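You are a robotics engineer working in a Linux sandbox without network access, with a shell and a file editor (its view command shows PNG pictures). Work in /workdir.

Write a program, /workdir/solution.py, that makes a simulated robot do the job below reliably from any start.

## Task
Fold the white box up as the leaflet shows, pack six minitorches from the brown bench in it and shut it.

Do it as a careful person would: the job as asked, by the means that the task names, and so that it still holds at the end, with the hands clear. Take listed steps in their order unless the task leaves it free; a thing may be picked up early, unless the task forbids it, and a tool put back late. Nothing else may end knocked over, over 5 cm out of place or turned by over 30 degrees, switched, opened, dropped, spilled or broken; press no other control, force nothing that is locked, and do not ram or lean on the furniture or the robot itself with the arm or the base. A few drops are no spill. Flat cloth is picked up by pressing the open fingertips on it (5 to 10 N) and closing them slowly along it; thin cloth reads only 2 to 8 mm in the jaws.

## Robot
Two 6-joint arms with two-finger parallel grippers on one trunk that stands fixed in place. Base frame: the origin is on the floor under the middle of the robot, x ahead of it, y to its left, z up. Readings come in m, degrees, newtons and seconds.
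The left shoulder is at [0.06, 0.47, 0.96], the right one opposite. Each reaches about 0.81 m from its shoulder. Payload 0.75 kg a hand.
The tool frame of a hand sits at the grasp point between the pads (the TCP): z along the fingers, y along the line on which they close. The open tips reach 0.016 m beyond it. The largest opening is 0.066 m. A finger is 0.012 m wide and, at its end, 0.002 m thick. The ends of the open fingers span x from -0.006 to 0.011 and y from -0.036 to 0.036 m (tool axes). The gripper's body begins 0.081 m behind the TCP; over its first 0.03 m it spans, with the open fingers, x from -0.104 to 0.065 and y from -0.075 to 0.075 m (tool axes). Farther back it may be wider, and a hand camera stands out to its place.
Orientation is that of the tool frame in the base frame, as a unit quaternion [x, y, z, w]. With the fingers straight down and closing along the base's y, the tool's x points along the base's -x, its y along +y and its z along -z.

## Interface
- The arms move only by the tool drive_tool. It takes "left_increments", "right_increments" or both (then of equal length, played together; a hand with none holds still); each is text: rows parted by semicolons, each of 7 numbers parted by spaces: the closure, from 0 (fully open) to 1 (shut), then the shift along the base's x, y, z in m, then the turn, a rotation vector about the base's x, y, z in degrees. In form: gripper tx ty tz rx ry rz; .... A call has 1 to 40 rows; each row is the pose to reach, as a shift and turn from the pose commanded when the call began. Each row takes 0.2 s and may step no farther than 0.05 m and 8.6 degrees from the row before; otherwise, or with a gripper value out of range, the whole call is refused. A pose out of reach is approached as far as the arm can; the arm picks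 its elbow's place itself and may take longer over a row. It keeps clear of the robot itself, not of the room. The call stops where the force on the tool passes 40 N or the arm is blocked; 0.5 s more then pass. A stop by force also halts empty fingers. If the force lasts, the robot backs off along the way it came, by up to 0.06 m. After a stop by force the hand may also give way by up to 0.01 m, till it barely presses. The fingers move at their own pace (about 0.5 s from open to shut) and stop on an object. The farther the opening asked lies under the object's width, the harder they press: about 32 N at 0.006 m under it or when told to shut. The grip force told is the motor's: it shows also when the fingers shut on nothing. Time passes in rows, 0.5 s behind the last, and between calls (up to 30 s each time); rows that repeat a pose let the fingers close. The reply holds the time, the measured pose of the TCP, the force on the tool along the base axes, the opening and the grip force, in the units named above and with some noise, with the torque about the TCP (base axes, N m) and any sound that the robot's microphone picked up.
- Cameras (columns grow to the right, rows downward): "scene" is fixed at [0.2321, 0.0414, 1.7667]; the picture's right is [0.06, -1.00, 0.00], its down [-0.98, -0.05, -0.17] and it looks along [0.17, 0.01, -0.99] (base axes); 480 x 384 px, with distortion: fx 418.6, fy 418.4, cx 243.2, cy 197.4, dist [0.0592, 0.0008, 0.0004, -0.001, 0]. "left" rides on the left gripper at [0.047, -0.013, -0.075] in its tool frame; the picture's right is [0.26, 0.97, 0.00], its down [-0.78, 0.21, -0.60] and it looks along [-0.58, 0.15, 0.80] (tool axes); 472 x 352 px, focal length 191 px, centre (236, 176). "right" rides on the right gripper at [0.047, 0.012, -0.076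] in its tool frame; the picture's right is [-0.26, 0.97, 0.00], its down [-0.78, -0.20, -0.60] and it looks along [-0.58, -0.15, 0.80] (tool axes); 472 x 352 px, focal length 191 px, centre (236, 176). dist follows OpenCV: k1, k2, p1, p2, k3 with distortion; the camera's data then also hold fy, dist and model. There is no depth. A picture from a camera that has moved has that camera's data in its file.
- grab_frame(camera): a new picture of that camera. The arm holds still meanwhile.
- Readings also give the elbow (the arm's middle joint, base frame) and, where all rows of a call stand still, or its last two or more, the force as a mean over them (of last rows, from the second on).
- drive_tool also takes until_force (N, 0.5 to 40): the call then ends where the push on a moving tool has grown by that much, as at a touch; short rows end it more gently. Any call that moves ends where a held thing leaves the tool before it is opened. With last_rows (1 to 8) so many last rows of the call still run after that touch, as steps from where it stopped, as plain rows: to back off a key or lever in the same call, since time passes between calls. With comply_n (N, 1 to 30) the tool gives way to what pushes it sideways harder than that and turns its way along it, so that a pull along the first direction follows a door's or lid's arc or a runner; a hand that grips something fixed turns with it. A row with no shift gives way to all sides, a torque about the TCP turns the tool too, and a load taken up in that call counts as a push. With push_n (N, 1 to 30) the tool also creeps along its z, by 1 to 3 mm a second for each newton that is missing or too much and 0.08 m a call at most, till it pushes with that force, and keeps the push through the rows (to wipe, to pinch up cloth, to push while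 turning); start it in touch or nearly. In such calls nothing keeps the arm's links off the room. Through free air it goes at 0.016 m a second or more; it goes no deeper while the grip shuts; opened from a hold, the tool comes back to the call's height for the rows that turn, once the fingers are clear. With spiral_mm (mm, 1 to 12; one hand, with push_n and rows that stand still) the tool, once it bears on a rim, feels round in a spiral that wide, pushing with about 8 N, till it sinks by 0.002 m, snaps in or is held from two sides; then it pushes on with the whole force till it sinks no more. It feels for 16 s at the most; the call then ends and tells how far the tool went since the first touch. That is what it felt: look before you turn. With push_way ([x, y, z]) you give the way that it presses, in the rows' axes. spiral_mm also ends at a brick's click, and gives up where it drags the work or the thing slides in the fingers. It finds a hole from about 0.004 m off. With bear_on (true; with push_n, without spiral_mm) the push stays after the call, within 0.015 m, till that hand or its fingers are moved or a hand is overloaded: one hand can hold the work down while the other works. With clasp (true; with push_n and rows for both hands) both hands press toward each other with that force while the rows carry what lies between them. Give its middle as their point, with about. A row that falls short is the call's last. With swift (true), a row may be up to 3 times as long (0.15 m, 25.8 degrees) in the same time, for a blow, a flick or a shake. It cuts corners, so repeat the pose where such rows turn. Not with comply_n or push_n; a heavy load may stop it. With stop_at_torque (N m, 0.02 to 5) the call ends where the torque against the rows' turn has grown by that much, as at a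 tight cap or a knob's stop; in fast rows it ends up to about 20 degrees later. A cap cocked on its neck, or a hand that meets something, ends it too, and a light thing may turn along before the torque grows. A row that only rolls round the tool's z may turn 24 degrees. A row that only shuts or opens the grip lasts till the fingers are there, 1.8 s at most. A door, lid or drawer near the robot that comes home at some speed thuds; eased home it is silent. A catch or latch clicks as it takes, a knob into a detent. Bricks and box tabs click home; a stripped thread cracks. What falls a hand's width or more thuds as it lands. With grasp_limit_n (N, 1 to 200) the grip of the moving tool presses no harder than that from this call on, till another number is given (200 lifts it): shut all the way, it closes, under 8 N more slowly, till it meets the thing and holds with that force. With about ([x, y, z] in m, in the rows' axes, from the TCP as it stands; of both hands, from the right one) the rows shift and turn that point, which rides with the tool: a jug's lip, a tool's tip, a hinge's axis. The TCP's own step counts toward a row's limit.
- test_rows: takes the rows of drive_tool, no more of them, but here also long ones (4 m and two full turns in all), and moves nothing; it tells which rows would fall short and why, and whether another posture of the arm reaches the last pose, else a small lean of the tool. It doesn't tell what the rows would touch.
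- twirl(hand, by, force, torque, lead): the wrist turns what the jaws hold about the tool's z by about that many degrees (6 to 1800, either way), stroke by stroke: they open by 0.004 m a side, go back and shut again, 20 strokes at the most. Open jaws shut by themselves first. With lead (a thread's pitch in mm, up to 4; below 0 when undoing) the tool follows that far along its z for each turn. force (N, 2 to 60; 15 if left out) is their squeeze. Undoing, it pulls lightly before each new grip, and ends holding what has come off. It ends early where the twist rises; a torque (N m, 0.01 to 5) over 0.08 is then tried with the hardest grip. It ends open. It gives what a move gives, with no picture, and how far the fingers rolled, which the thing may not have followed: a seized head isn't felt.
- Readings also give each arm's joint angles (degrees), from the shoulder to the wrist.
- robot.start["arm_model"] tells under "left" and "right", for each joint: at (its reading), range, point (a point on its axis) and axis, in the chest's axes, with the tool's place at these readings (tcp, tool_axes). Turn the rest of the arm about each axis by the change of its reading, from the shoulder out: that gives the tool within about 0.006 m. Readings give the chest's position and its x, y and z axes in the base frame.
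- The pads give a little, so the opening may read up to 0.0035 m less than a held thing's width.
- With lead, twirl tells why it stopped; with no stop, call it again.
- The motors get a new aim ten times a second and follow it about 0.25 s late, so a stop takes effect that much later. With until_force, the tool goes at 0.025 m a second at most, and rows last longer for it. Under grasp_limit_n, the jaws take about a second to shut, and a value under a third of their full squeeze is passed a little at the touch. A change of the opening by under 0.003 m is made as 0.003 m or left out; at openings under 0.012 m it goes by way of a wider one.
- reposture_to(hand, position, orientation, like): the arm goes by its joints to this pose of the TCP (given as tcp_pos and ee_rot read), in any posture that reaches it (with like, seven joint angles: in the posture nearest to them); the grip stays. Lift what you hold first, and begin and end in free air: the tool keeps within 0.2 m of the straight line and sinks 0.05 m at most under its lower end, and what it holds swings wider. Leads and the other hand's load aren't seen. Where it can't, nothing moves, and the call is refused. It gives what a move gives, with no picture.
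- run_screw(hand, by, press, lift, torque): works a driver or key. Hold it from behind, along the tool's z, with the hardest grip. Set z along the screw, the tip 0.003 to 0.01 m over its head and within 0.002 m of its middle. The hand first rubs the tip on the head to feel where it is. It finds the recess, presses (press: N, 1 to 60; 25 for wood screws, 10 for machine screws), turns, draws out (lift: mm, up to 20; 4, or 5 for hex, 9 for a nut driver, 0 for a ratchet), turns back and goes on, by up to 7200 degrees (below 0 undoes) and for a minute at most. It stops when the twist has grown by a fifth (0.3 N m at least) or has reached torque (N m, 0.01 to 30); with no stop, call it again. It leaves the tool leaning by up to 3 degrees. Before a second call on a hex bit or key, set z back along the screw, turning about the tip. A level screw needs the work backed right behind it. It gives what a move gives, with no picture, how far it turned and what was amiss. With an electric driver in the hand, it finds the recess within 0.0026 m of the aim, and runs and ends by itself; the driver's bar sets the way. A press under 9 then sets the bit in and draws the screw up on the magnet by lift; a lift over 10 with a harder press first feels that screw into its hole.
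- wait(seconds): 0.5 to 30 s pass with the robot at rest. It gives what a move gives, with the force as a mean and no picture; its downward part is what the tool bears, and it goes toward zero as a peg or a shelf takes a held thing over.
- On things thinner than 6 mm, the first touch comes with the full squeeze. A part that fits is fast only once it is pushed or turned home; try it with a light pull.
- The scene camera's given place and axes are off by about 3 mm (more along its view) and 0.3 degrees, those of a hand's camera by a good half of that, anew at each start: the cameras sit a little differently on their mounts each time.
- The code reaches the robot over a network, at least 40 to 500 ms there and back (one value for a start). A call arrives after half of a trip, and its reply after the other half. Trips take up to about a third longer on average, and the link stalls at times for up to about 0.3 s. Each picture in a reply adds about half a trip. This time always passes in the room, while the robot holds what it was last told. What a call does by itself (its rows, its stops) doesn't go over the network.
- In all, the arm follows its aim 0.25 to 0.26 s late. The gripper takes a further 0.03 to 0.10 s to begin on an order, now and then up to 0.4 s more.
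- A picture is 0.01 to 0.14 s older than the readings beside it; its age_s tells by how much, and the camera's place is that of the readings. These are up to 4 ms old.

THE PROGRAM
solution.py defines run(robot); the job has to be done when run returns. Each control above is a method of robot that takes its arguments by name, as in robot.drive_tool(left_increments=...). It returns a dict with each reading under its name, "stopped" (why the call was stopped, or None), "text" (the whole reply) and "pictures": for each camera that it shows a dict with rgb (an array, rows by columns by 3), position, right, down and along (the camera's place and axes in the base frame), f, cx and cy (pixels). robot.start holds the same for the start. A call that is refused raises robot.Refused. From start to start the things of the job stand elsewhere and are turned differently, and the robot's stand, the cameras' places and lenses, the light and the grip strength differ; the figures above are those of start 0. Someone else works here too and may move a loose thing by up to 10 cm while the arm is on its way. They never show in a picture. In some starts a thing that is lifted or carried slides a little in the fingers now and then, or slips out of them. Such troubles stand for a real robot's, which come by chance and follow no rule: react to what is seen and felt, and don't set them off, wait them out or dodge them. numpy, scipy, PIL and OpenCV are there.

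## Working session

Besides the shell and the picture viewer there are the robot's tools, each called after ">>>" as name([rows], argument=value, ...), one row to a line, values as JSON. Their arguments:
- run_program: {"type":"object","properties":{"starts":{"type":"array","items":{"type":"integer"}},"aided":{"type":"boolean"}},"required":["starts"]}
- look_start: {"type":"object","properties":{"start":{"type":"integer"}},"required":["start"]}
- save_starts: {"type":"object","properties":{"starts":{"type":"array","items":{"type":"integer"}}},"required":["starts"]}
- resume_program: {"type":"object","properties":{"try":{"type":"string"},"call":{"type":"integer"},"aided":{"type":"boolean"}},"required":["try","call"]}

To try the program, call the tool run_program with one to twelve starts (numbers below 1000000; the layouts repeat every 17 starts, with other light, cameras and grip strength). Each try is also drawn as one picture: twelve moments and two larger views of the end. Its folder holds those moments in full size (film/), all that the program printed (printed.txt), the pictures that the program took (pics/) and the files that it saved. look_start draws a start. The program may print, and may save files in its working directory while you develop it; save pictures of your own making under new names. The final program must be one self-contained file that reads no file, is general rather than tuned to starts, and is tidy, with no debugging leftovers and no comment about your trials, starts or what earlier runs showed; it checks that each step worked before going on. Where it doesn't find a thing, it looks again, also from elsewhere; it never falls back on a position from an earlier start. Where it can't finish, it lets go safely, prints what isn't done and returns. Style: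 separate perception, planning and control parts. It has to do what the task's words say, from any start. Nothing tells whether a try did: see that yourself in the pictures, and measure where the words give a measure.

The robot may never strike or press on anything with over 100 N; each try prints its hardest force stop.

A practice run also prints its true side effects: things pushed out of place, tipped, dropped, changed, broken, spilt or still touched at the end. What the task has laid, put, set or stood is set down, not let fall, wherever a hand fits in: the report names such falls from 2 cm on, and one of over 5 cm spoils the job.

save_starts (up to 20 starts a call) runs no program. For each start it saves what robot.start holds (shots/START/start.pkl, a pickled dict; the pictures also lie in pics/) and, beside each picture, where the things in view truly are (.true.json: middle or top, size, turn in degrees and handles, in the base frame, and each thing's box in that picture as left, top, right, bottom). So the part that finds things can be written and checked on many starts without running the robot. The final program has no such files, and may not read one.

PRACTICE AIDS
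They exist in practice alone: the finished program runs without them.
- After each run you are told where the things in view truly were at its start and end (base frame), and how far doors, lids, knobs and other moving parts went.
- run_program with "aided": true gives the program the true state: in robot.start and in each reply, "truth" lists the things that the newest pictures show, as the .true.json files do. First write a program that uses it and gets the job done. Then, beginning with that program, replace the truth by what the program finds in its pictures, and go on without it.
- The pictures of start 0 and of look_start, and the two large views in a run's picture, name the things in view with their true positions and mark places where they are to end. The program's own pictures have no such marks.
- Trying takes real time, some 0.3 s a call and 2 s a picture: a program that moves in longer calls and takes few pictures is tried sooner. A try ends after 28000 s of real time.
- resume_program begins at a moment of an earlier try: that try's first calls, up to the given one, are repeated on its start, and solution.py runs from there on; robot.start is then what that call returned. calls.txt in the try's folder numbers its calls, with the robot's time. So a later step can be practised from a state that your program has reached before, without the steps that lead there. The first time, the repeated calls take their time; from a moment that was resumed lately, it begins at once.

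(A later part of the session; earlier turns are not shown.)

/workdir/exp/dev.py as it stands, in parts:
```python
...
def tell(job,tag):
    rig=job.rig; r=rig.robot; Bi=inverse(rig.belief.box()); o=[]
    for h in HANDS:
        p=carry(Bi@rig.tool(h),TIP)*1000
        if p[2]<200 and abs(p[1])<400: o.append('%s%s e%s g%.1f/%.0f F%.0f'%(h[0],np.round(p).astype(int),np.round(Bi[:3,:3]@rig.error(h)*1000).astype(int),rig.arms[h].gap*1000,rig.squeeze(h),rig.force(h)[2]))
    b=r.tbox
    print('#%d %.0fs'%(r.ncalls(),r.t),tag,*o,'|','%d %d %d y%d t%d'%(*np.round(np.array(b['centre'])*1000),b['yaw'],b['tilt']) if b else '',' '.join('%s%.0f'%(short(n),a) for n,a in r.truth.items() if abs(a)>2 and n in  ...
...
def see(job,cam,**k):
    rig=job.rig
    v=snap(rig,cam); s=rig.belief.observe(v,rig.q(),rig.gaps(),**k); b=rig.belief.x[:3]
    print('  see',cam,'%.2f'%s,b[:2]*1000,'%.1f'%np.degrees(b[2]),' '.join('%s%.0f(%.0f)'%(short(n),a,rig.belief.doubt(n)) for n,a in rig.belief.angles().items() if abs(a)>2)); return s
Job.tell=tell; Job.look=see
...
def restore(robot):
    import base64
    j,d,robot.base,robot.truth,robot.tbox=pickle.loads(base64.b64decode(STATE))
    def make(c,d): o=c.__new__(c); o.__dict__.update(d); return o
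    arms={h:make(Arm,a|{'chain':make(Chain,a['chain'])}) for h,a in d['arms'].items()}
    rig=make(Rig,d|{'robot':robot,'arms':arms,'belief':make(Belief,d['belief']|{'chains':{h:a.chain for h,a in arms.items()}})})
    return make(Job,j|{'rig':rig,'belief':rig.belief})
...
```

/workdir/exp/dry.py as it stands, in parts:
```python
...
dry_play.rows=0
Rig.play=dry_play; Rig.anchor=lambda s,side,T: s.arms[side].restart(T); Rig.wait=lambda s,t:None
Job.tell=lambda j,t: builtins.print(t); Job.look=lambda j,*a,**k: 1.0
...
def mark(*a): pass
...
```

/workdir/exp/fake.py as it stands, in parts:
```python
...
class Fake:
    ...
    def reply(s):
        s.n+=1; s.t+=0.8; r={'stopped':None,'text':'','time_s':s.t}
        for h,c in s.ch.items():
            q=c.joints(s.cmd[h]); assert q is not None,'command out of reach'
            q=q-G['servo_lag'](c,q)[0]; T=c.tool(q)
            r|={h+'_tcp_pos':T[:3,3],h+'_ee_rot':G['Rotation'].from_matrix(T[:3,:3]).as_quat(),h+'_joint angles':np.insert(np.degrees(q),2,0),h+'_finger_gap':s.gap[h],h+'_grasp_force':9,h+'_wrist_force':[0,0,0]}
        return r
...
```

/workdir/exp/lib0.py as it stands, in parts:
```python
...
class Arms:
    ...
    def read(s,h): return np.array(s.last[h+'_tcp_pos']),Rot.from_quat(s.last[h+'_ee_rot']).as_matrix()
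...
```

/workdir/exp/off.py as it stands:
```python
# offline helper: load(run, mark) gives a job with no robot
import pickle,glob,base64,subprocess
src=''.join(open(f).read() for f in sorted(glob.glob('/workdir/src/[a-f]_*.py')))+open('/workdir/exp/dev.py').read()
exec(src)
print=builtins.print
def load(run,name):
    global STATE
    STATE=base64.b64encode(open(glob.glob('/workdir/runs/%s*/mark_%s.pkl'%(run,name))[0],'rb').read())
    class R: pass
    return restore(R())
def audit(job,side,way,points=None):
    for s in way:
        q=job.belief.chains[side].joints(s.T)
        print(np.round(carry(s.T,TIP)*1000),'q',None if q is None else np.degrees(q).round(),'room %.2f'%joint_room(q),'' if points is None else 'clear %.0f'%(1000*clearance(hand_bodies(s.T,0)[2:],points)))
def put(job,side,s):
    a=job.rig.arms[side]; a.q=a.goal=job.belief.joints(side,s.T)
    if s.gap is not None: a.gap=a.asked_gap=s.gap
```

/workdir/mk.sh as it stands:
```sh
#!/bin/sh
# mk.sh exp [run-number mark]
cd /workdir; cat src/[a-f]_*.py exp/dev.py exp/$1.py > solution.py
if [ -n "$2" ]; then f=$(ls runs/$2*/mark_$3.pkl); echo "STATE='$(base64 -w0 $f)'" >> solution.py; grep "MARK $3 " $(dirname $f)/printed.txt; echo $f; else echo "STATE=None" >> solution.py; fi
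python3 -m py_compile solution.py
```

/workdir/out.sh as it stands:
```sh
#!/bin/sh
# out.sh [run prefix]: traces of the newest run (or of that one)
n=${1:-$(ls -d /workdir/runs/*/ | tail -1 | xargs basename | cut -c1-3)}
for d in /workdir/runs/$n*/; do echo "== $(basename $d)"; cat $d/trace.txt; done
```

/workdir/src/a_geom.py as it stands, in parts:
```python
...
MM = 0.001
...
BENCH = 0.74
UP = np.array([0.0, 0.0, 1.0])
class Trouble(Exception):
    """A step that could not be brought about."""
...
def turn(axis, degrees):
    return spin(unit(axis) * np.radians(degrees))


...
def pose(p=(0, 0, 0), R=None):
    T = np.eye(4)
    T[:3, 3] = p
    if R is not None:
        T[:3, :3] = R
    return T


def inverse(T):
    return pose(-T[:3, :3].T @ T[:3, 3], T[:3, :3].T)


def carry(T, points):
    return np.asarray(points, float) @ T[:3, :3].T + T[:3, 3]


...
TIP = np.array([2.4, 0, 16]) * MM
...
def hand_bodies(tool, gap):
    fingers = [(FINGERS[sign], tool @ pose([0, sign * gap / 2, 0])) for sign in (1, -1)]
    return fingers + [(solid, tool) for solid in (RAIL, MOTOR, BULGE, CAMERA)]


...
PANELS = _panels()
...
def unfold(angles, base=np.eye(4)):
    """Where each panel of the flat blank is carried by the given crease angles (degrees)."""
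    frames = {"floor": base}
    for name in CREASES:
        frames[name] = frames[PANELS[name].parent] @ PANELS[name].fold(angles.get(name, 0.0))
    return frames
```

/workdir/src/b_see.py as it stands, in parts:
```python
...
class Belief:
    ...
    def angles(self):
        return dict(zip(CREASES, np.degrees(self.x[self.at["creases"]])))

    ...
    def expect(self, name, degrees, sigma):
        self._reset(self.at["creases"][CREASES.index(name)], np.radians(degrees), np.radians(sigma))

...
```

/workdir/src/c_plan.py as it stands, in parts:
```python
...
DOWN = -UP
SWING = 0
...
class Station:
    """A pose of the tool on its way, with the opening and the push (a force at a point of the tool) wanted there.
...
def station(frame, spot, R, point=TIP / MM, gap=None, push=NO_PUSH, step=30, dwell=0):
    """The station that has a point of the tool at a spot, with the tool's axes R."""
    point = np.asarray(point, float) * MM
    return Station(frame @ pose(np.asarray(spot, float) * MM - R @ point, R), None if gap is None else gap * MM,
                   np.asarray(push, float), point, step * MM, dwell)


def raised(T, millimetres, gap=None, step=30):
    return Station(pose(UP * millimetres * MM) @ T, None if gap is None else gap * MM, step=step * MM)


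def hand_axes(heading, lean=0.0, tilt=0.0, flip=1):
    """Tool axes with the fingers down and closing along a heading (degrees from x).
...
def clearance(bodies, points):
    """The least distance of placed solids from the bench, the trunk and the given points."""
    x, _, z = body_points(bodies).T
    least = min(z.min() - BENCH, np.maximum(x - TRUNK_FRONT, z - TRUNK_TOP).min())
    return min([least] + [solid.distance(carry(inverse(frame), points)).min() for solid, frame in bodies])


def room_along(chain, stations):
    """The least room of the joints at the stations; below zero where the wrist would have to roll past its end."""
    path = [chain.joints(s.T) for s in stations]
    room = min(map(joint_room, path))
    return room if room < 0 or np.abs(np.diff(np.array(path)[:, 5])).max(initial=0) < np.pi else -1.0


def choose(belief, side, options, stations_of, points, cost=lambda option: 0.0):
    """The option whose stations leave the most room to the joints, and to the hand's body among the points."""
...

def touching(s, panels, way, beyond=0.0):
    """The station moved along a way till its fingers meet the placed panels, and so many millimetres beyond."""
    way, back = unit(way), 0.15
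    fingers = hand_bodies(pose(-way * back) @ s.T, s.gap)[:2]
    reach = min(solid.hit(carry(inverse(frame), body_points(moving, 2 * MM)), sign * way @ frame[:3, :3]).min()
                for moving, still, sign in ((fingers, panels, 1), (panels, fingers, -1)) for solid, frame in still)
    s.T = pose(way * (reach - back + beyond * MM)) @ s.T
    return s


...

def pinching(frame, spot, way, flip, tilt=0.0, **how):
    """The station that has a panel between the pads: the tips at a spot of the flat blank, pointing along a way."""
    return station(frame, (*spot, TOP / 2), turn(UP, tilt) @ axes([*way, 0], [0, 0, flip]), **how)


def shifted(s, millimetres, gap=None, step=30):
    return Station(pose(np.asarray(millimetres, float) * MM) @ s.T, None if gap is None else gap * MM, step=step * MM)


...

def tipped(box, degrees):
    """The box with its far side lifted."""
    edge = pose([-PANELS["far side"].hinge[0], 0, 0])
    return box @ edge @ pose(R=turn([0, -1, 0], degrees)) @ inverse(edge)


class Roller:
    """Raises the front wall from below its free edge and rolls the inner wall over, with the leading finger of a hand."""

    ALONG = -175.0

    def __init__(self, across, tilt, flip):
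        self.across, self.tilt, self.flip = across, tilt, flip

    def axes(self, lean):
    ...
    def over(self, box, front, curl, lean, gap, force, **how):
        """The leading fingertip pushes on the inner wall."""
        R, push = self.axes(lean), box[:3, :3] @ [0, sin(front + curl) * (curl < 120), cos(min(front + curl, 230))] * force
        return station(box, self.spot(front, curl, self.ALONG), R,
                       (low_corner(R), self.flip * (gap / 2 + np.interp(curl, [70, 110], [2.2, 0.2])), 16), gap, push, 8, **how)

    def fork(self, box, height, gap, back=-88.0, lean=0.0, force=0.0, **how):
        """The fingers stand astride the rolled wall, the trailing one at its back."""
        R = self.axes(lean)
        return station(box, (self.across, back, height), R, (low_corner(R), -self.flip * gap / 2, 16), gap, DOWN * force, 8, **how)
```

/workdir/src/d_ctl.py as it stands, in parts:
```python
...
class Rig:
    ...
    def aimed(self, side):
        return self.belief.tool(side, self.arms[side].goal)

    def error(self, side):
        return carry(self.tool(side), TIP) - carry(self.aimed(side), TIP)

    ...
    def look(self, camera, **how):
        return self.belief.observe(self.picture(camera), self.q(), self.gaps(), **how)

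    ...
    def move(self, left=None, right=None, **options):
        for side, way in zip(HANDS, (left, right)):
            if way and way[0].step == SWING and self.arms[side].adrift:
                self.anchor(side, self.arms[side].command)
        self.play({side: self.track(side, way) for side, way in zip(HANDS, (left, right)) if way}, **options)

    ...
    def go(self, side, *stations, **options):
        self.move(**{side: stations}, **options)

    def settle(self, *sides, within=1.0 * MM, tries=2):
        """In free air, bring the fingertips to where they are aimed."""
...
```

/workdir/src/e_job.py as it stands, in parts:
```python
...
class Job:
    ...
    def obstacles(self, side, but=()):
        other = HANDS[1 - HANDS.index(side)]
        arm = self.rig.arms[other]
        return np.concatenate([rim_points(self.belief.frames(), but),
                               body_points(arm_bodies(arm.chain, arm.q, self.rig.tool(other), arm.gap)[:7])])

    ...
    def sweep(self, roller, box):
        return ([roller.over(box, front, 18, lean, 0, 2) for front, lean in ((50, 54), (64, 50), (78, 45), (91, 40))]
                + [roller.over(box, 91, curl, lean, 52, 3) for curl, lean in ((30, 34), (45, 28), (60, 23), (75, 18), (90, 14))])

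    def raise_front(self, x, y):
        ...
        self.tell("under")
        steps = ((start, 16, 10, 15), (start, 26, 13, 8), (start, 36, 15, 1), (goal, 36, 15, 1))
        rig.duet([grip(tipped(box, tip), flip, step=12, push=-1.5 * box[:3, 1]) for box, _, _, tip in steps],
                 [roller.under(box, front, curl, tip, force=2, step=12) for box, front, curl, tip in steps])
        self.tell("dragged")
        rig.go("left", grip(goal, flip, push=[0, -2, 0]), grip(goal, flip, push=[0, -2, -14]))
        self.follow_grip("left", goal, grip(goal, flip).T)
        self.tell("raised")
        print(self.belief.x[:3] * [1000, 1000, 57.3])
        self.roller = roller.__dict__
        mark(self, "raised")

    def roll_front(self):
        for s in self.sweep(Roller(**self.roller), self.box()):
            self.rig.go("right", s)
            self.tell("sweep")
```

```bash
cd /workdir && python3 - <<'E'
s=open('src/c_plan.py').read()
a=s.index('def touching('); b=s.index('def pinching(')
open('exp/old_touching.py','w').write(s[a:b])
s=s[:a]+s[b:]
a=s.index('def tipped('); b=s.index('class Roller')
s=s[:a]+'''def tipped(box, degrees, over="near side"):
    """The box tipped over the foot of one wall."""
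    edge = pose(PANELS[over].hinge * [1, 1, 0])
    return box @ edge @ pose(R=turn(PANELS[over].axis, -degrees)) @ inverse(edge)


'''+s[b:]
s+='''

def front_grip(box, across, tilt, flip, height=14, **how):
    """The station that has the rolled front wall between the pads."""
    return station(box, (across, -83.2, height), hand_axes(90, 0, tilt, flip), **how)


def under_flap(box, across, tilt, flip, back, lid=0.0, along=318, height=0.0, **how):
    """The open fingers lie astride the flap, the lower tip on its outer face."""
    spot = carry(unfold({"back": back, "lid": lid})["flap"], np.array([across, along, 0]) * MM) / MM
    R = hand_axes(-90, np.clip(90 - back - lid, -10, 40), tilt, flip)
    return station(box, spot + UP * height, R, (2.4, -flip * 33, 16), 66, **how)


def wing_grip(box, name, angles, tilt, flip, **how):
    side = PANELS[name].outward[0]
    return pinching(unfold(angles, box)[name], (side * 124, 262), (0, -1), flip, -side * tilt, **how)


def flap_grip(box, across, angles, tilt, flip, **how):
    return pinching(unfold(angles, box)["flap"], (across, 312), (0, -1), flip, tilt, **how)


def drawn_back(s, millimetres, gap=None, step=30):
    return shifted(s, -s.T[:3, 2] * millimetres, gap, step)
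'''
open('src/c_plan.py','w').write(s)
E
cat > /tmp/t1.py <<'E'
exec(open('/workdir/exp/off.py').read())
job=load('041','tray'); B=job.belief
for x0,y0 in ((0.335,0.115),(0.39,0.115),(0.39,0.16),(0.42,0.115)):
    box=pose([x0,y0,BENCH]); print('== box',x0,y0)
    r=max((room_along(B.chains['right'],[front_grip(tipped(box,t,'front'),a,ti,f) for t in (0,16)]),a,ti,f) for a in (-30,) for ti in (-16,) for f in (1,-1)); print('right',r, [round(room_along(B.chains['right'],[front_grip(box,a,-ti,1)]),2) for a in (0,-40) for ti in (0,10,20,30)])
    print('under',max((room_along(B.chains['left'],[under_flap(box,0,ti,f,b,l) for b,l in ((0,0),(30,0),(60,0),(91,0),(91,25))]),ti,f) for ti in (0,) for f in (1,-1)))
    for name in ('near wing','far wing'):
      for flap in (0,69):
        res=[]
        for ti in (0,15,30,45):
            best=(-9,)
            for f in (1,-1):
                A=[{'back':53,'lid':12,'flap':flap,name:w} for w in (0,30,60,90,120,130)]
                way=[wing_grip(box,name,a,ti,f) for a in A]
                cl=min(clearance(hand_bodies(s.T,0.003),np.concatenate([carry(unfold(a,box)[n],PANELS[n].rim) for n in ('flap','lid')])) for s,a in zip(way[:-1],A))
                best=max(best,(round(room_along(B.chains['left'],way+[drawn_back(way[0],50)]),2),round(cl*1000),f))
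            res.append((ti,best))
        print(name,flap,res)
    for be,le in ((10,0),(25,0),(40,0),(53,12)):
        res=[]
        for ti in (-45,-30,-15,0,15,30,45):
            res.append((ti,max((round(room_along(B.chains['left'],[flap_grip(box,0,{'back':53+(be-53)*k,'lid':12+(le-12)*k,'flap':130*k},ti,f) for k in (0,.2,.4,.6,.8,1)]),2),f) for f in (1,-1))))
        print('flap',be,le,res)
E
python3 /tmp/t1.py | sed 's/np.float64//g'
```

```text
== box 0.335 0.115
right ((0.2754089638278642), -30, -16, -1) [(0.17), (0.22), (0.26), (0.29), (0.22), (0.26), (0.29), (0.31)]
under ((0.25962844743666896), 0, -1)
near wing 0 [(0, ((0.5), -10, -1)), (15, ((0.37), 1, -1)), (30, ((0.27), 12, -1)), (45, ((0.22), 18, 1))]
near wing 69 [(0, ((0.5), -8, -1)), (15, ((0.37), -9, -1)), (30, ((0.27), -9, -1)), (45, ((0.22), -4, 1))]
far wing 0 [(0, ((0.45), -10, -1)), (15, ((0.34), 2, -1)), (30, ((0.21), 15, -1)), (45, ((-0.18), 18, 1))]
far wing 69 [(0, ((0.45), -8, -1)), (15, ((0.34), -9, -1)), (30, ((0.21), -9, -1)), (45, ((-0.18), -5, 1))]
flap 10 0 [(-45, ((0.33), -1)), (-30, ((0.45), -1)), (-15, ((0.51), -1)), (0, ((0.56), -1)), (15, ((0.62), -1)), (30, ((0.31), -1)), (45, ((0.14), 1))]
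flap 25 0 [(-45, ((0.13), -1)), (-30, ((0.27), -1)), (-15, ((0.42), -1)), (0, ((0.52), -1)), (15, ((0.57), -1)), (30, ((0.31), -1)), (45, ((0.14), 1))]
flap 40 0 [(-45, ((-0.13), 1)), (-30, ((-0.02), -1)), (-15, ((0.11), -1)), (0, ((0.25), -1)), (15, ((0.39), -1)), (30, ((0.31), -1)), (45, ((0.14), 1))]
flap 53 12 [(-45, ((-0.54), 1)), (-30, ((-0.47), 1)), (-15, ((-0.35), 1)), (0, ((-0.2), 1)), (15, ((-0.04), 1)), (30, ((0.12), 1)), (45, ((0.14), 1))]
== box 0.39 0.115
right ((0.2214447013181785), -30, -16, -1) [(-0.05), (0.11), (0.19), (0.22), (0.13), (0.2), (0.24), (0.27)]
under ((0.17474139020087834), 0, -1)
near wing 0 [(0, ((0.64), -10, -1)), (15, ((0.42), 1, -1)), (30, ((0.16), 15, 1)), (45, ((0.25), 18, 1))]
near wing 69 [(0, ((0.64), -8, -1)), (15, ((0.42), -9, -1)), (30, ((0.16), -9, 1)), (45, ((0.25), -4, 1))]
far wing 0 [(0, ((0.36), -10, -1)), (15, ((0.22), 2, -1)), (30, (-1.0, 15, -1)), (45, (-1.0, 18, 1))]
far wing 69 [(0, ((0.36), -8, -1)), (15, ((0.22), -9, -1)), (30, (-1.0, -9, 1)), (45, (-1.0, -4, -1))]
flap 10 0 [(-45, ((0.2), -1)), (-30, ((0.33), -1)), (-15, ((0.43), -1)), (0, ((0.5), -1)), (15, ((0.57), -1)), (30, ((0.31), -1)), (45, ((-0.0), 1))]
flap 25 0 [(-45, ((-0.02), -1)), (-30, ((0.16), -1)), (-15, ((0.35), -1)), (0, ((0.46), -1)), (15, ((0.52), -1)), (30, ((0.31), -1)), (45, ((-0.0), 1))]
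flap 40 0 [(-45, ((-0.28), 1)), (-30, ((-0.12), -1)), (-15, ((0.05), -1)), (0, ((0.22), -1)), (15, ((0.39), -1)), (30, ((0.31), -1)), (45, ((-0.0), 1))]
flap 53 12 [(-45, ((-0.73), 1)), (-30, ((-0.57), 1)), (-15, ((-0.39), 1)), (0, ((-0.21), 1)), (15, ((-0.02), -1)), (30, ((0.15), -1)), (45, ((-0.0), 1))]
== box 0.39 0.16
right ((-0.0012310416875647157), -30, -16, -1) [-1.0, -1.0, (-0.13), (0.01), -1.0, (-0.08), (0.06), (0.1)]
under ((0.264304624641836), 0, -1)
near wing 0 [(0, ((0.6), -10, -1)), (15, ((0.43), 1, -1)), (30, ((0.19), 15, 1)), (45, ((0.15), 18, -1))]
near wing 69 [(0, ((0.6), -8, -1)), (15, ((0.43), -9, -1)), (30, ((0.19), -9, 1)), (45, ((0.15), -5, -1))]
far wing 0 [(0, ((0.37), -10, -1)), (15, ((0.23), 2, -1)), (30, ((-0.1), 12, 1)), (45, (-1.0, 18, 1))]
far wing 69 [(0, ((0.37), -8, -1)), (15, ((0.23), -9, -1)), (30, ((-0.1), -9, 1)), (45, (-1.0, -4, -1))]
flap 10 0 [(-45, ((0.2), -1)), (-30, ((0.38), -1)), (-15, ((0.47), -1)), (0, ((0.54), -1)), (15, ((0.6), -1)), (30, ((0.36), -1)), (45, ((-0.01), -1))]
flap 25 0 [(-45, ((0.06), -1)), (-30, ((0.25), -1)), (-15, ((0.43), -1)), (0, ((0.5), -1)), (15, ((0.57), -1)), (30, ((0.39), -1)), (45, ((-0.01), -1))]
flap 40 0 [(-45, ((-0.18), 1)), (-30, ((-0.02), -1)), (-15, ((0.15), -1)), (0, ((0.32), -1)), (15, ((0.47), -1)), (30, ((0.39), -1)), (45, ((-0.01), -1))]
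flap 53 12 [(-45, ((-0.58), 1)), (-30, ((-0.44), 1)), (-15, ((-0.28), 1)), (0, ((-0.12), 1)), (15, ((0.05), -1)), (30, ((0.21), -1)), (45, ((-0.01), -1))]
== box 0.42 0.115
right ((0.1733194040483126), -30, -16, -1) [-1.0, (-0.0), (0.12), (0.17), (0.01), (0.14), (0.21), (0.24)]
under ((0.10459336576655376), 0, -1)
near wing 0 [(0, ((0.61), -10, -1)), (15, ((0.43), 1, -1)), (30, ((0.1), 12, -1)), (45, ((0.28), 18, -1))]
near wing 69 [(0, ((0.61), -8, -1)), (15, ((0.43), -9, -1)), (30, ((0.1), -9, -1)), (45, ((0.28), -5, -1))]
far wing 0 [(0, ((0.3), -10, -1)), (15, ((0.12), 2, -1)), (30, (-1.0, 15, -1)), (45, (-1.0, 18, 1))]
far wing 69 [(0, ((0.3), -8, -1)), (15, ((0.12), -9, -1)), (30, (-1.0, -9, 1)), (45, (-1.0, -4, -1))]
flap 10 0 [(-45, ((0.11), -1)), (-30, ((0.26), -1)), (-15, ((0.39), -1)), (0, ((0.46), -1)), (15, ((0.54), -1)), (30, ((0.33), -1)), (45, ((-0.06), 1))]
flap 25 0 [(-45, ((-0.12), 1)), (-30, ((0.09), -1)), (-15, ((0.31), -1)), (0, ((0.42), -1)), (15, ((0.49), -1)), (30, ((0.33), -1)), (45, ((-0.06), 1))]
flap 40 0 [(-45, ((-0.39), 1)), (-30, ((-0.19), 1)), (-15, ((0.01), -1)), (0, ((0.21), -1)), (15, ((0.39), -1)), (30, ((0.33), -1)), (45, ((-0.06), 1))]
flap 53 12 [(-45, (-1.0, 1)), (-30, ((-0.6), 1)), (-15, ((-0.4), 1)), (0, ((-0.2), 1)), (15, ((-0.01), -1)), (30, ((0.17), -1)), (45, ((-0.06), 1))]
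```

```bash
cd /workdir && python3 - <<'E'
s=open('src/e_job.py').read()
a=s.index('        print(self.belief.x[:3] * [1000')
s=s[:a]+'''        self.roller = roller.__dict__
        mark(self, "raised")

    def roll_front(self):
        """Roll the inner wall over the ears and press the ridge till the tabs click."""
        rig, roller, box = self.rig, Roller(**self.roller), self.box()
        for _ in range(4):
            rig.go("right", *self.sweep(roller, box))
            self.tell("swept")
            for _ in range(3):
                rig.go("right", *[roller.over(box, 91, curl, 12, 50, force, dwell=1) for curl, force in ((100, 4), (85, 2)) * 8])
                self.tell("dithered")
                rig.go("right", roller.fork(box, 36, 46, -94, 8, 3), roller.fork(box, 24, 43, -93, 6, 4, dwell=3))
                self.tell("astride")
                if rig.error("right")[2] < 7 * MM:
                    break
            rig.go("right", roller.fork(box, 14, 42, -92, 4, 3), roller.fork(box, 6, 42, -91, 4, 2, dwell=2))
            self.tell("down")
            pinch = roller.fork(box, 6, 9, lean=4, dwell=3)
            pinch.gap = 0
            rig.go("right", *[roller.fork(box, 6, gap, -88.5, 4, dwell=1) for gap in (32, 22, 14)], pinch)
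            self.tell("pinched")
            rig.go("right", raised(pinch.T, 0, 30), raised(pinch.T, 70, 30))
            if self.press_ridge():
                for name in ("front", "ridge", "inner", "near side", "far side", "near front ear", "far front ear"):
                    self.belief.expect(name, 89.7, 0.01)
                return
            start = self.sweep(roller, box)[0]
            rig.go("right", shifted(start, (0, -40, 70), 0, SWING), shifted(start, (0, -40, 0)))
        raise Trouble("the tabs of the inner wall do not click")

    def press_ridge(self):
        rig, box = self.rig, self.box()

        def way(option):
            return [station(box, (0, -82.5, height), hand_axes(0, *option), gap=0, push=DOWN * press, step=step, dwell=dwell)
                    for height, press, step, dwell in ((80, 0, SWING, 0), (62, 0, 8, 0), (53, 22, 4, 10), (53, 0, 4, 0), (80, 0, 30, 0))]

        stations = way(choose(self.belief, "right", list(itertools.product((8, 16, 24, 32), (0,), (1, -1))), way, self.obstacles("right"),
                              lambda option: option[0] / 30))
        rig.go("right", *stations[:2])
        rig.settle("right")
        rig.go("right", *stations[2:])
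        self.tell("pressed")
        return "click" in rig.reply["text"]

    def release(self, side, gap=30, away=80):
        """Ease off, open and draw the hand back along its fingers."""
        here = Station(self.rig.aimed(side))
        self.rig.go(side, here, drawn_back(here, 0, gap), drawn_back(here, away))

    def hold_front(self):
        """Take the rolled wall with the right hand; gives the stations of that grip, by the box's pose."""
        rig, box = self.rig, self.box()
        option = choose(self.belief, "right", list(itertools.product((-10, -40), (-10, -20, -30), (1, -1))),
                        lambda option: [front_grip(box, *option)], self.obstacles("right"), lambda option: -option[1] / 60 - option[0] / 100)
        grip = front_grip(box, *option)
        rig.go("right", drawn_back(grip, 65, 34, SWING), drawn_back(grip, 0, 34, 12), front_grip(box, *option, gap=0, dwell=2), grasp_limit_n=200)
        self.tell("front held")
        return lambda box, **how: front_grip(box, *option, **how)

    def raise_lid(self, front):
        rig, box = self.rig, self.box()

        def way(option):
            def at(*angles, **how):
                return under_flap(box, *option, *angles, **how)
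            return [at(0, along=348, height=130, step=SWING), at(0, along=348, height=12), at(0, height=12, step=10),
                    *[at(back) for back in (12, 25, 40, 55, 70, 85)], at(91, 12), at(91, 25, dwell=12), at(85, 12), at(70, 8), at(52, 8)]

        stations = way(choose(self.belief, "left", list(itertools.product((0,), (0, -12, 12), (1, -1))), way, self.obstacles("left"),
                              lambda option: abs(option[1]) / 30))
        rig.move(left=stations[:1], right=[front(tipped(box, 14, "front"), push=2 * DOWN, step=10)])
        self.tell("tipped")
        rig.go("left", *stations[1:3])
        self.tell("under")
        rig.move(left=stations[3:4], right=[front(box, push=2 * DOWN, step=10), front(box, push=8 * DOWN)])
        self.tell("level")
        rig.go("left", *stations[4:-3])
        self.tell("up")
        rig.go("left", *stations[-3:], drawn_back(stations[-1], 70))
        self.tell("left")
        self.belief.expect("back", 53, 8)
        self.belief.expect("lid", 12, 8)
        for name in ("near back ear", "far back ear"):
            self.belief.expect(name, 80, 4)

    def bend(self, name, grip, options, cost):
        """Take a wing or the flap by its edge and overbend it; grip(option, degrees) gives the stations."""
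        rig = self.rig

        def way(option):
            return [drawn_back(grip(option, 0), 55, 60, SWING), grip(option, 0, step=15), grip(option, 0, gap=14), grip(option, 0, gap=0, dwell=2),
                    *[grip(option, degrees) for degrees in range(20, 130, 20)], grip(option, 130, dwell=15),
                    *[grip(option, degrees) for degrees in (110, 90, 70)]]

        stations = way(choose(self.belief, "left", options, way, self.obstacles("left"), cost))
        rig.go("left", *stations[:4], grasp_limit_n=200)
        self.tell("took " + name)
        rig.go("left", *stations[4:-3])
        self.tell("bent")
        rig.go("left", *stations[-3:])
        self.release("left", 24, 60)
        self.tell("free")
        self.belief.expect(name, 69, 5)

    def fold_lid_flaps(self):
        for name in ("far wing", "near wing"):
            self.look("scene")
            box, rest = self.box(), self.belief.angles()
            self.bend(name, lambda option, degrees, **how: wing_grip(box, name, {**rest, name: degrees}, *option, **how),
                      list(itertools.product((10, 16, 22), (1, -1))), lambda option: abs(option[0] - 16) / 20)
        self.look("scene")
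        box, rest = self.box(), self.belief.angles()

        def grip(option, degrees, **how):
            back = np.interp(degrees, [70, 130], [rest["back"], 35])
            return flap_grip(box, 0, {"back": back, "lid": np.interp(degrees, [70, 130], [rest["lid"], 0]), "flap": degrees}, *option, **how)

        self.bend("flap", grip, list(itertools.product((0, 10, 20), (1, -1))), lambda option: option[0] / 40)
        self.look("scene")
'''
open('src/e_job.py','w').write(s)
E
cat > exp/e19.py <<'E'
def main(robot):
    job=restore(robot); rig=job.rig; B=job.belief
    for a in rig.arms.values(): a.point=TIP
    job.roll_front(); mark(job,'rolled')
    front=job.hold_front(); job.release('left'); job.tell('left off')
    job.raise_lid(front); job.look('left'); mark(job,'lid')
    job.fold_lid_flaps(); mark(job,'flaps')
E
./mk.sh e19 037 raised; sed -i 's/^Rig.play=dry_play;/Rig.play=dry_play; Job.press_ridge=(lambda f: lambda j: f(j) or True)(Job.press_ridge); Rig.error=lambda s,h: np.zeros(3);/' exp/dry.py; python3 exp/dry.py 2>&1 | tail -60
```

```text
MARK raised 98
runs/037_start0/mark_raised.pkl
   right 28 rows to [335.  55. 786.] q [62. 48. 67. -0. 50. 63.]
swept
   right 47 rows to [335.  56. 790.] q [63. 48. 65. -4. 52. 66.]
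dithered
   right 7 rows to [335.  56. 767.] q [ 66.  53.  59. -11.  57.  71.]
astride
   right 6 rows to [335.  57. 749.] q [ 66.  57.  56. -13.  58.  73.]
down
   right 11 rows to [335.  44. 748.] q [ 66.  54.  62. -14.  55.  73.]
pinched
   right 6 rows to [335.  44. 818.] q [ 66.  48.  60. -13.  63.  71.]
   right 18 rows to [340.  45. 802.] q [ 67.  53.  54. -16.  68. -18.]
   right 19 rows to [340.  45. 820.] q [ 67.  51.  53. -16.  70. -19.]
pressed
   right 26 rows to [300.  44. 754.] q [ 68.  54.  59. -10.  63.  73.]
front held
   left 9 rows to [437. 160. 834.] q [ 39.  33.  82.   0.  66. 126.]
left off
   left 19 rows to [339. 450. 891.] q [-23.   4. 127.  39.  72. -46.]
   right 3 rows to [300.  41. 754.] q [66. 45. 79. -5. 39. 71.]
tipped
   left 8 rows to [339. 420. 773.] q [-18.  23. 133.  52.  52. -63.]
under
   left 2 rows to [339. 415. 809.] q [-17.  16. 133.  48.  56. -56.]
   right 4 rows to [300.  44. 754.] q [ 68.  54.  59. -10.  63.  73.]
level
   left 31 rows to [340. 102. 949.] q [55. 29. 67. -6. 93. 52.]
up
   left 12 rows to [ 339.  343. 1015.] q [  4. -13. 115.  31.  78.  -6.]
left
   left 18 rows to [463. 297. 895.] q [10. 28. 83. 27. 83. -3.]
took far wing
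   left 41 rows to [419. 279. 904.] q [  24.    5.  113.   10.   48. -112.]
bent
   left 12 rows to [446. 274. 906.] q [ 21.  20.  91.  12.  72. -56.]
   left 5 rows to [451. 285. 965.] q [ 20.  17.  83.  11.  83. -56.]
free
   left 30 rows to [215. 296. 895.] q [  42.  -36.  157.   13.   31. -147.]
took near wing
   left 41 rows to [259. 278. 904.] q [ 31.  -7. 128.  18.  63. -32.]
bent
   left 12 rows to [233. 274. 906.] q [ 46. -19. 138.   4.  51. -67.]
   left 6 rows to [227. 284. 965.] q [ 45. -26. 131.   3.  65. -67.]
free
   left 30 rows to [339. 318. 941.] q [ 14. -14. 130.  28.  51.  -2.]
took flap
   left 35 rows to [339. 374. 866.] q [ 51.  35. 111. -48.  99.  64.]
bent
   left 6 rows to [339. 302. 938.] q [ 52.  16. 103. -34.  94.  53.]
   left 5 rows to [329. 260. 980.] q [ 57.  17.  92. -33. 104.  52.]
free
time 115 s
```

>>> resume_program(try="037_start0", call=98, aided=true)

```text
start 0: the program ran to its end; ended at 374 s after 23 calls; force stops 1, the hardest at 40 N; side effects: sample box inner is still touched; sample box right side is still touched; picture: runs/043_start0/film.png
truly, at the start (base frame, m): white box middle [0.453, 0.084, 0.741], turned 4.0 degrees; minitorch middle [0.413, -0.22, 0.749], turned 10.0 degrees; white box inside top [0.453, 0.086, 0.743], turned 4.0 degrees; minitorch middle [0.619, -0.194, 0.749], turned 16.0 degrees; minitorch middle [0.356, -0.164, 0.749], turned -7.0 degrees; minitorch middle [0.314, -0.24, 0.749], turned 4.0 degrees; minitorch middle [0.605, -0.136, 0.749], turned -3.0 degrees; minitorch middle [0.457, -0.165, 0.749], turned -4.0 degrees; white box left side middle [0.328, 0.075, 0.741], turned to 0.0 degrees (shut 90.0, open 0.0); white box left back ear middle [0.32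, 0.184, 0.741], turned to 0.0 degrees (shut 90.0, open 0.0); white box left front ear middle [0.336, -0.038, 0.741], turned to -0.0 degrees (shut 90.0, open 0.0); white box back wall middle [0.445, 0.194, 0.741], turned to -0.0 degrees (shut 90.0, open 0.0); white box front wall middle [0.462, -0.026, 0.741], turned to -0.0 degrees (shut 90.0, open 0.0); white box left lid wing middle [0.321, 0.294, 0.741], turned to 0.0 degrees (shut 90.0, open 0.0); white box wall top middle [0.464, -0.054, 0.741], turned to -0.0 degrees (shut 90.0, open 0.0); white box inner wall middle [0.466, -0.081, 0.741], turned to -0.0 degrees (shut 90.0, open 0.0)
truly, at the end (base frame, m): white box middle [0.339, 0.126, 0.741], turned 0.0 degrees; minitorch middle [0.413, -0.22, 0.749], turned 10.0 degrees; white box inside top [0.339, 0.127, 0.743], turned 0.0 degrees; minitorch middle [0.619, -0.194, 0.749], turned 16.0 degrees; minitorch middle [0.356, -0.164, 0.749], turned -7.0 degrees; minitorch middle [0.314, -0.24, 0.749], turned 4.0 degrees; minitorch middle [0.605, -0.136, 0.749], turned -3.0 degrees; minitorch middle [0.457, -0.165, 0.749], turned -4.0 degrees; white box inner wall middle [0.339, 0.048, 0.789], turned to 51.2 degrees (shut 90.0, open 0.0); white box right side middle [0.44, 0.126, 0.766], turned to 90.1 degrees (shut 90.0, open 0.0); white box wall top middle [0.339, 0.023, 0.788], turned to 66.2 degrees (shut 90.0, open 0.0); white box right back ear middle [0.414, 0.215, 0.765], turned to 77.4 degrees (shut 90.0, open 0.0); white box front wall middle [0.339, 0.03, 0.764], turned to 66.8 degrees (shut 90.0, open 0.0); white box left front ear middle [0.263, 0.058, 0.765], turned to 122.2 degrees (shut 90.0, open 0.0); white box right front ear middle [0.411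, 0.042, 0.765], turned to 88.3 degrees (shut 90.0, open 0.0); white box left side middle [0.238, 0.125, 0.766], turned to 92.1 degrees (shut 90.0, open 0.0)
truly, parts that move: white box left side turns from 90 (shut) to 0 (open) degrees: 0 at the start, 0 to 92.2 on the way, 92.1 at the end; white box left back ear turns from 90 (shut) to 0 (open) degrees: 0 at the start, 0 to 77.2 on the way, 77.2 at the end; white box left front ear turns from 90 (shut) to 0 (open) degrees: -0 at the start, -0 to 146.5 on the way, 122.2 at the end; white box back wall turns from 90 (shut) to 0 (open) degrees: -0 at the start, -0.1 to 5.3 on the way, 0.1 at the end; white box front wall turns from 90 (shut) to 0 (open) degrees: -0 at the start, -0 to 91.6 on the way, 66.8 at the end; white box left lid wing turns from 90 (shut) to 0 (open) degrees: 0 at the start, 0 to 0 on the way, 0 at the end; white box wall top turns from 90 (shut) to 0 (open) degrees: -0 at the start, -0.2 to 89.4 on the way, 66.2 at the end; white box inner wall turns from 90 (shut) to 0 (open) degrees: -0 at the start, -0 to 109.5 on the way, 51.2 at the end
TROUBLE a move was cut short (stopped in row 3 (right hand): the force on the tool passed its limit at 40 N (the readings are from after the stop); the commanded pose is now the measured one)
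```

```bash
cd /workdir && sed -i "s/for n,a in rig.belief.angles().items() if abs(a)>2)); return s/for n,a in rig.belief.angles().items() if abs(a)>2 and rig.belief.doubt(n)>0.1)); return s/" exp/dev.py; ./out.sh | sed 's/front90(0) ridge90(0) inner90(0) NS90(0) NFE90(0)//; s/FS90(0) FFE90(0)//'
```

```text
== 043_start0
#99 290s swept l[101  35  15] e[4 3 1] g2.0/26 F18 r[-12 -70  51] e[-7  2  6] g51.5/0 F13 | 339 127 741 y0 t0 NS81 NFE134 front92 ridge72 inner12 FS90 FBE78 FFE115
#101 301s dithered l[101  35  15] e[4 3 1] g2.0/25 F18 r[ -7 -70  54] e[-2  1  4] g48.7/0 F-3 | 339 127 741 y0 t0 NS87 NFE90 front84 ridge83 inner7 FS90 FBE78 FFE89
#102 303s astride l[101  35  15] e[4 3 1] g2.0/26 F19 r[ -6 -70  30] e[-1  1  3] g43.4/1 F8 | 339 127 741 y0 t0 NS90 NFE89 front86 ridge86 inner41 FS90 FBE78 FFE89
#103 305s down l[101  35  15] e[4 2 1] g2.0/26 F18 r[ -8 -67  13] e[-3  3  4] g41.7/3 F6 | 339 126 741 y0 t0 NS90 NFE89 front87 ridge89 inner46 FS90 FBE78 FFE90
#104 308s pinched l[101  35  15] e[4 3 1] g2.0/25 F18 r[ -8 -82  10] e[-3  1  3] g8.7/30 F0 | 339 127 742 y-1 t0 NS88 NFE90 front90 ridge71 inner110 FS90 FBE78 FFE90
#109 321s pressed l[100  34  15] e[3 2 1] g2.0/25 F18 r[ -2 -85  74] e[-2 -2 -6] g0.0/22 F-5 | 338 126 741 y0 t0 NS70 NFE88 front49 ridge48 inner56 FS90 FBE77 FFE87
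#111 333s swept l[100  34  15] e[3 2 1] g2.0/25 F16 r[-20 -59  64] e[-15  13  18] g52.1/0 F18 | 338 125 741 y0 t0 NS80 NFE134 front78 ridge63 inner38 FS90 FBE77 FFE89
#113 344s dithered l[100  34  15] e[3 2 1] g2.0/26 F18 r[-17 -62  62] e[-12  10  12] g49.0/0 F3 | 338 125 741 y0 t0 NS82 NFE131 front73 ridge64 inner41 FS90 FBE77 FFE89
#114 346s astride l[100  34  14] e[3 2 1] g2.0/26 F16 r[-16 -55  59] e[-11  17  31] g43.4/2 F28 | 338 125 741 y0 t0 NS92 NFE146 front82 ridge71 inner32 FS90 FBE77 FFE89
#116 357s dithered l[100  34  15] e[3 2 1] g2.0/25 F18 r[-15 -65  61] e[-10   6  11] g49.8/1 F4 | 338 125 741 y0 t0 NS84 NFE126 front68 ridge65 inner46 FS90 FBE77 FFE88
#117 359s astride l[101  35  14] e[4 2 1] g2.0/25 F16 r[-12 -58  58] e[-7 13 31] g43.7/2 F28 | 339 125 741 y0 t0 NS92 NFE138 front75 ridge74 inner36 FS90 FBE77 FFE89
#119 370s dithered l[100  35  14] e[3 2 1] g2.0/25 F17 r[ -8 -67  59] e[-3  5  8] g49.8/0 F-1 | 339 126 741 y0 t0 NS89 NFE110 front57 ridge65 inner55 FS90 FBE77 FFE88
#120 372s astride l[101  35  14] e[4 2 0] g2.0/26 F18 r[ -7 -63  56] e[-2  9 29] g43.7/5 F28 | 339 126 741 y0 t0 NS92 NFE119 front64 ridge64 inner54 FS91 FBE77 FFE95
   #121 SAYS ['stopped in row 3 (right hand): the force on the tool passed its limit at 40 N (the readings are from after the']
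TROUBLE a move was cut short (stopped in row 3 (right hand): the force on the tool passed its limit at 40 N (the readings are from after the stop); the commanded pose is now the measured one)
```

```bash
cd /workdir && cat > exp/e20.py <<'E'
def main(robot):
    job=restore(robot); rig=job.rig; B=job.belief
    for a in rig.arms.values(): a.point=TIP
    roller,box=Roller(**job.roller),job.box()
    rig.go("right", roller.fork(box, 36, 46, -94, 8, 3), roller.fork(box, 24, 43, -93, 6, 4, dwell=3)); job.tell('astride')
    rig.go("right", roller.fork(box, 14, 42, -92, 4, 3), roller.fork(box, 6, 42, -91, 4, 2, dwell=2)); job.tell('down')
    def pinch(lean,f=0,h=6,**k):
        s=roller.fork(box,h,9,lean=lean,force=f,**k); s.gap=0; return s
    rig.go("right", *[roller.fork(box, 6, gap, -88.5, 5, dwell=1) for gap in (32, 22, 14)], pinch(6,dwell=3)); job.tell('pinched'); mark(job,'pinched')
    for l,f in ((3,10),(0,10),(-3,10),(-6,10),(-9,10),(0,10),(0,25)):
        rig.go('right',pinch(l,f,dwell=1)); job.tell('l%d f%d'%(l,f))
    rig.go('right',pinch(0,25,dwell=5),grasp_limit_n=10); job.tell('limit')
    rig.go('right',pinch(0,0)); job.release('right'); job.tell('off')
E
./mk.sh e20 037 dithered
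```

```text
MARK dithered 101
runs/037_start0/mark_dithered.pkl
```

>>> resume_program(try="037_start0", call=101, aided=true)

```text
start 0: the program ran to its end; ended at 322 s after 13 calls; force stops 0; side effects: sample box right side is still touched; picture: runs/044_start0/film.png
truly, at the start (base frame, m): white box middle [0.453, 0.084, 0.741], turned 4.0 degrees; minitorch middle [0.413, -0.22, 0.749], turned 10.0 degrees; white box inside top [0.453, 0.086, 0.743], turned 4.0 degrees; minitorch middle [0.619, -0.194, 0.749], turned 16.0 degrees; minitorch middle [0.356, -0.164, 0.749], turned -7.0 degrees; minitorch middle [0.314, -0.24, 0.749], turned 4.0 degrees; minitorch middle [0.605, -0.136, 0.749], turned -3.0 degrees; minitorch middle [0.457, -0.165, 0.749], turned -4.0 degrees; white box left side middle [0.328, 0.075, 0.741], turned to 0.0 degrees (shut 90.0, open 0.0); white box left back ear middle [0.32, 0.184, 0.741], turned to 0.0 degrees (shut 90.0, open 0.0); white box left front ear middle [0.336, -0.038, 0.741], turned to -0.0 degrees (shut 90.0, open 0.0); white box back wall middle [0.445, 0.194, 0.741], turned to -0.0 degrees (shut 90.0, open 0.0); white box front wall middle [0.462, -0.026, 0.741], turned to -0.0 degrees (shut 90.0, open 0.0); white box left lid wing middle [0.321, 0.294, 0.741], turned to 0.0 degrees (shut 90.0, open 0.0); white box wall top middle [0.464, -0.054, 0.741], turned to -0.0 degrees (shut 90.0, open 0.0); white box inner wall middle [0.466, -0.081, 0.741], turned to -0.0 degrees (shut 90.0, open 0.0)
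truly, at the end (base frame, m): white box middle [0.338, 0.126, 0.741], turned 0.0 degrees; minitorch middle [0.413, -0.22, 0.749], turned 10.0 degrees; white box inside top [0.338, 0.127, 0.743], turned 0.0 degrees; minitorch middle [0.619, -0.194, 0.749], turned 16.0 degrees; minitorch middle [0.356, -0.164, 0.749], turned -7.0 degrees; minitorch middle [0.314, -0.24, 0.749], turned 4.0 degrees; minitorch middle [0.605, -0.136, 0.749], turned -3.0 degrees; minitorch middle [0.457, -0.165, 0.749], turned -4.0 degrees; white box right side middle [0.439, 0.125, 0.766], turned to 90.4 degrees (shut 90.0, open 0.0); white box wall top middle [0.338, 0.042, 0.79], turned to 77.8 degrees (shut 90.0, open 0.0); white box right back ear middle [0.413, 0.214, 0.765], turned to 77.5 degrees (shut 90.0, open 0.0); white box inner wall middle [0.338, 0.046, 0.767], turned to 101.2 degrees (shut 90.0, open 0.0); white box front wall middle [0.338, 0.039, 0.766], turned to 89.5 degrees (shut 90.0, open 0.0); white box back wall middle [0.338, 0.236, 0.742], turned to 0.2 degrees (shut 90.0, open 0.0); white box left side middle [0.236, 0.126, 0.766], turned to 88.6 degrees (shut 90.0, open 0.0); white box right lid wing middle [0.454, 0.345, 0.742], turned to 0.4 degrees (shut 90.0, open 0.0)
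truly, parts that move: white box left side turns from 90 (shut) to 0 (open) degrees: 0 at the start, 0 to 89.9 on the way, 88.6 at the end; white box left back ear turns from 90 (shut) to 0 (open) degrees: 0 at the start, 0 to 0 on the way, 0 at the end; white box left front ear turns from 90 (shut) to 0 (open) degrees: -0 at the start, -0 to 133.7 on the way, 89.6 at the end; white box back wall turns from 90 (shut) to 0 (open) degrees: -0 at the start, -0 to 0.2 on the way, 0.2 at the end; white box front wall turns from 90 (shut) to 0 (open) degrees: -0 at the start, -0 to 91.6 on the way, 89.5 at the end; white box left lid wing turns from 90 (shut) to 0 (open) degrees: 0 at the start, 0 to 0 on the way, 0 at the end; white box wall top turns from 90 (shut) to 0 (open) degrees: -0 at the start, -0 to 89.4 on the way, 77.8 at the end; white box inner wall turns from 90 (shut) to 0 (open) degrees: -0 at the start, -0 to 109.8 on the way, 101.2 at the end
MARK pinched 104
```

```bash
cd /workdir && ./out.sh
```

```text
== 044_start0
#102 303s astride l[101  35  15] e[4 3 1] g2.0/26 F17 r[ -6 -71  31] e[-1  1  3] g43.7/1 F8 | 339 127 741 y0 t0 NS90 NFE89 front86 ridge87 inner40 FS90 FBE78 FFE89
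#103 305s down l[101  35  15] e[4 2 1] g2.0/25 F17 r[ -8 -67  12] e[-3  3  3] g41.4/2 F6 | 339 126 741 y0 t0 NS90 NFE89 front87 ridge89 inner47 FS90 FBE78 FFE90
#104 308s pinched l[101  35  15] e[4 2 1] g2.0/25 F19 r[ -8 -82   8] e[-3  1  1] g9.0/31 F-8 | 338 127 743 y0 t1 NFE90 front90 ridge70 inner110 FS91 FBE78 FFE90
MARK pinched 104
#105 309s l3 f10 l[100  34  15] e[3 1 1] g2.0/25 F18 r[ -9 -84   6] e[-4 -1 -1] g8.7/30 F13 | 338 125 741 y0 t0 NS88 NFE90 front90 ridge72 inner108 FS91 FBE78 FFE90
#106 310s l0 f10 l[100  34  15] e[3 2 1] g2.0/25 F18 r[ -9 -84   6] e[-3 -1 -1] g8.4/29 F14 | 338 125 741 y0 t0 NS88 NFE90 front90 ridge74 inner107 FS91 FBE78 FFE90
#107 311s l-3 f10 l[100  34  15] e[3 2 1] g2.0/26 F17 r[ -8 -84   6] e[-3 -1 -1] g8.7/30 F16 | 338 125 741 y0 t0 NS89 NFE90 front90 ridge75 inner106 FS91 FBE78 FFE90
#108 312s l-6 f10 l[100  34  15] e[3 2 1] g2.0/25 F17 r[ -9 -84   6] e[-3 -1  0] g9.2/31 F17 | 338 125 741 y0 t0 NS89 NFE90 front90 ridge75 inner105 FS91 FBE78 FFE90
#109 313s l-9 f10 l[100  34  15] e[3 2 1] g2.0/26 F17 r[ -8 -85   7] e[-3 -1  0] g10.6/32 F16 | 338 125 741 y0 t0 NS89 NFE90 front91 ridge75 inner105 FS91 FBE78 FFE90
#110 315s l0 f10 l[100  34  15] e[3 2 1] g2.0/26 F18 r[ -9 -84   7] e[-3  0 -1] g8.4/29 F5 | 338 126 741 y0 t0 NS89 NFE90 front90 ridge75 inner105 FS91 FBE78 FFE90
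#111 316s l0 f25 l[100  34  15] e[3 2 1] g2.0/25 F18 r[ -9 -84   6] e[-4  0 -1] g8.4/29 F28 | 338 126 741 y0 t0 NS89 NFE90 front90 ridge76 inner104 FS91 FBE78 FFE90
#112 318s limit l[100  34  15] e[3 2 1] g2.0/25 F18 r[ -9 -84   6] e[-4  0 -1] g8.7/11 F29 | 338 126 741 y0 t0 NS89 NFE90 front90 ridge78 inner102 FS91 FBE78 FFE90
#114 322s off l[100  34  15] e[3 2 1] g2.0/26 F18 r[-28 -84  85] e[ 0 -1  1] g29.7/0 F-4 | 338 126 741 y0 t0 NFE90 front90 ridge78 inner101 FS90 FBE78 FFE90
```

```bash
cd /workdir && cat > exp/e21.py <<'E'
def main(robot):
    job=restore(robot); rig=job.rig; B=job.belief
    roller,box=Roller(**job.roller),job.box()
    def pinch(lean,f=0,h=6,gap=0,**k):
        s=roller.fork(box,h,9,lean=lean,force=f,**k); s.gap=gap*MM; return s
    for k in range(3):
        rig.go('right',pinch(0,12,gap=0,dwell=1)); job.tell('down')
        rig.go('right',pinch(0,0,gap=0),pinch(0,0,gap=15,dwell=1),pinch(3,0,h=22,gap=15)); job.tell('up')
        rig.go('right',pinch(3,0,h=22,dwell=4),grasp_limit_n=14); job.tell('repinch')
        for h,l in ((18,0),(12,-2),(6,-3)):
            rig.go('right',pinch(l,22,h=h,dwell=1)); job.tell('slide')
    rig.go('right',pinch(0,0)); job.release('right'); job.tell('off')
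E
./mk.sh e21 044 pinched
```

```text
MARK pinched 104
runs/044_start0/mark_pinched.pkl
```

>>> resume_program(try="044_start0", call=104, aided=true)

```text
start 0: the program ran to its end; ended at 342 s after 20 calls; force stops 0; side effects: sample box right side is still touched; picture: runs/045_start0/film.png
truly, at the start (base frame, m): white box middle [0.453, 0.084, 0.741], turned 4.0 degrees; minitorch middle [0.413, -0.22, 0.749], turned 10.0 degrees; white box inside top [0.453, 0.086, 0.743], turned 4.0 degrees; minitorch middle [0.619, -0.194, 0.749], turned 16.0 degrees; minitorch middle [0.356, -0.164, 0.749], turned -7.0 degrees; minitorch middle [0.314, -0.24, 0.749], turned 4.0 degrees; minitorch middle [0.605, -0.136, 0.749], turned -3.0 degrees; minitorch middle [0.457, -0.165, 0.749], turned -4.0 degrees; white box left side middle [0.328, 0.075, 0.741], turned to 0.0 degrees (shut 90.0, open 0.0); white box left back ear middle [0.32, 0.184, 0.741], turned to 0.0 degrees (shut 90.0, open 0.0); white box left front ear middle [0.336, -0.038, 0.741], turned to -0.0 degrees (shut 90.0, open 0.0); white box back wall middle [0.445, 0.194, 0.741], turned to -0.0 degrees (shut 90.0, open 0.0); white box front wall middle [0.462, -0.026, 0.741], turned to -0.0 degrees (shut 90.0, open 0.0); white box left lid wing middle [0.321, 0.294, 0.741], turned to 0.0 degrees (shut 90.0, open 0.0); white box wall top middle [0.464, -0.054, 0.741], turned to -0.0 degrees (shut 90.0, open 0.0); white box inner wall middle [0.466, -0.081, 0.741], turned to -0.0 degrees (shut 90.0, open 0.0)
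truly, at the end (base frame, m): white box middle [0.337, 0.124, 0.741], turned 0.0 degrees; minitorch middle [0.413, -0.22, 0.749], turned 10.0 degrees; white box inside top [0.337, 0.126, 0.743], turned 0.0 degrees; minitorch middle [0.619, -0.194, 0.749], turned 16.0 degrees; minitorch middle [0.356, -0.164, 0.749], turned -7.0 degrees; minitorch middle [0.314, -0.24, 0.749], turned 4.0 degrees; minitorch middle [0.605, -0.136, 0.749], turned -3.0 degrees; minitorch middle [0.457, -0.165, 0.749], turned -4.0 degrees; white box right side middle [0.439, 0.124, 0.766], turned to 90.3 degrees (shut 90.0, open 0.0); white box wall top middle [0.337, 0.041, 0.79], turned to 81.8 degrees (shut 90.0, open 0.0); white box right back ear middle [0.412, 0.213, 0.765], turned to 77.4 degrees (shut 90.0, open 0.0); white box inner wall middle [0.337, 0.044, 0.767], turned to 97.3 degrees (shut 90.0, open 0.0); white box front wall middle [0.337, 0.037, 0.766], turned to 89.5 degrees (shut 90.0, open 0.0); white box back wall middle [0.337, 0.235, 0.742], turned to 0.1 degrees (shut 90.0, open 0.0); white box left side middle [0.235, 0.124, 0.766], turned to 88.9 degrees (shut 90.0, open 0.0); white box right lid wing middle [0.453, 0.343, 0.742], turned to 0.4 degrees (shut 90.0, open 0.0)
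truly, parts that move: white box left side turns from 90 (shut) to 0 (open) degrees: 0 at the start, 0 to 89.9 on the way, 88.9 at the end; white box left back ear turns from 90 (shut) to 0 (open) degrees: 0 at the start, 0 to 0 on the way, 0 at the end; white box left front ear turns from 90 (shut) to 0 (open) degrees: -0 at the start, -0 to 133.7 on the way, 89.6 at the end; white box back wall turns from 90 (shut) to 0 (open) degrees: -0 at the start, -0 to 0.2 on the way, 0.1 at the end; white box front wall turns from 90 (shut) to 0 (open) degrees: -0 at the start, -0 to 91.6 on the way, 89.5 at the end; white box left lid wing turns from 90 (shut) to 0 (open) degrees: 0 at the start, 0 to 0 on the way, 0 at the end; white box wall top turns from 90 (shut) to 0 (open) degrees: -0 at the start, -0 to 89.4 on the way, 81.8 at the end; white box inner wall turns from 90 (shut) to 0 (open) degrees: -0 at the start, -0 to 109.8 on the way, 97.3 at the end
```

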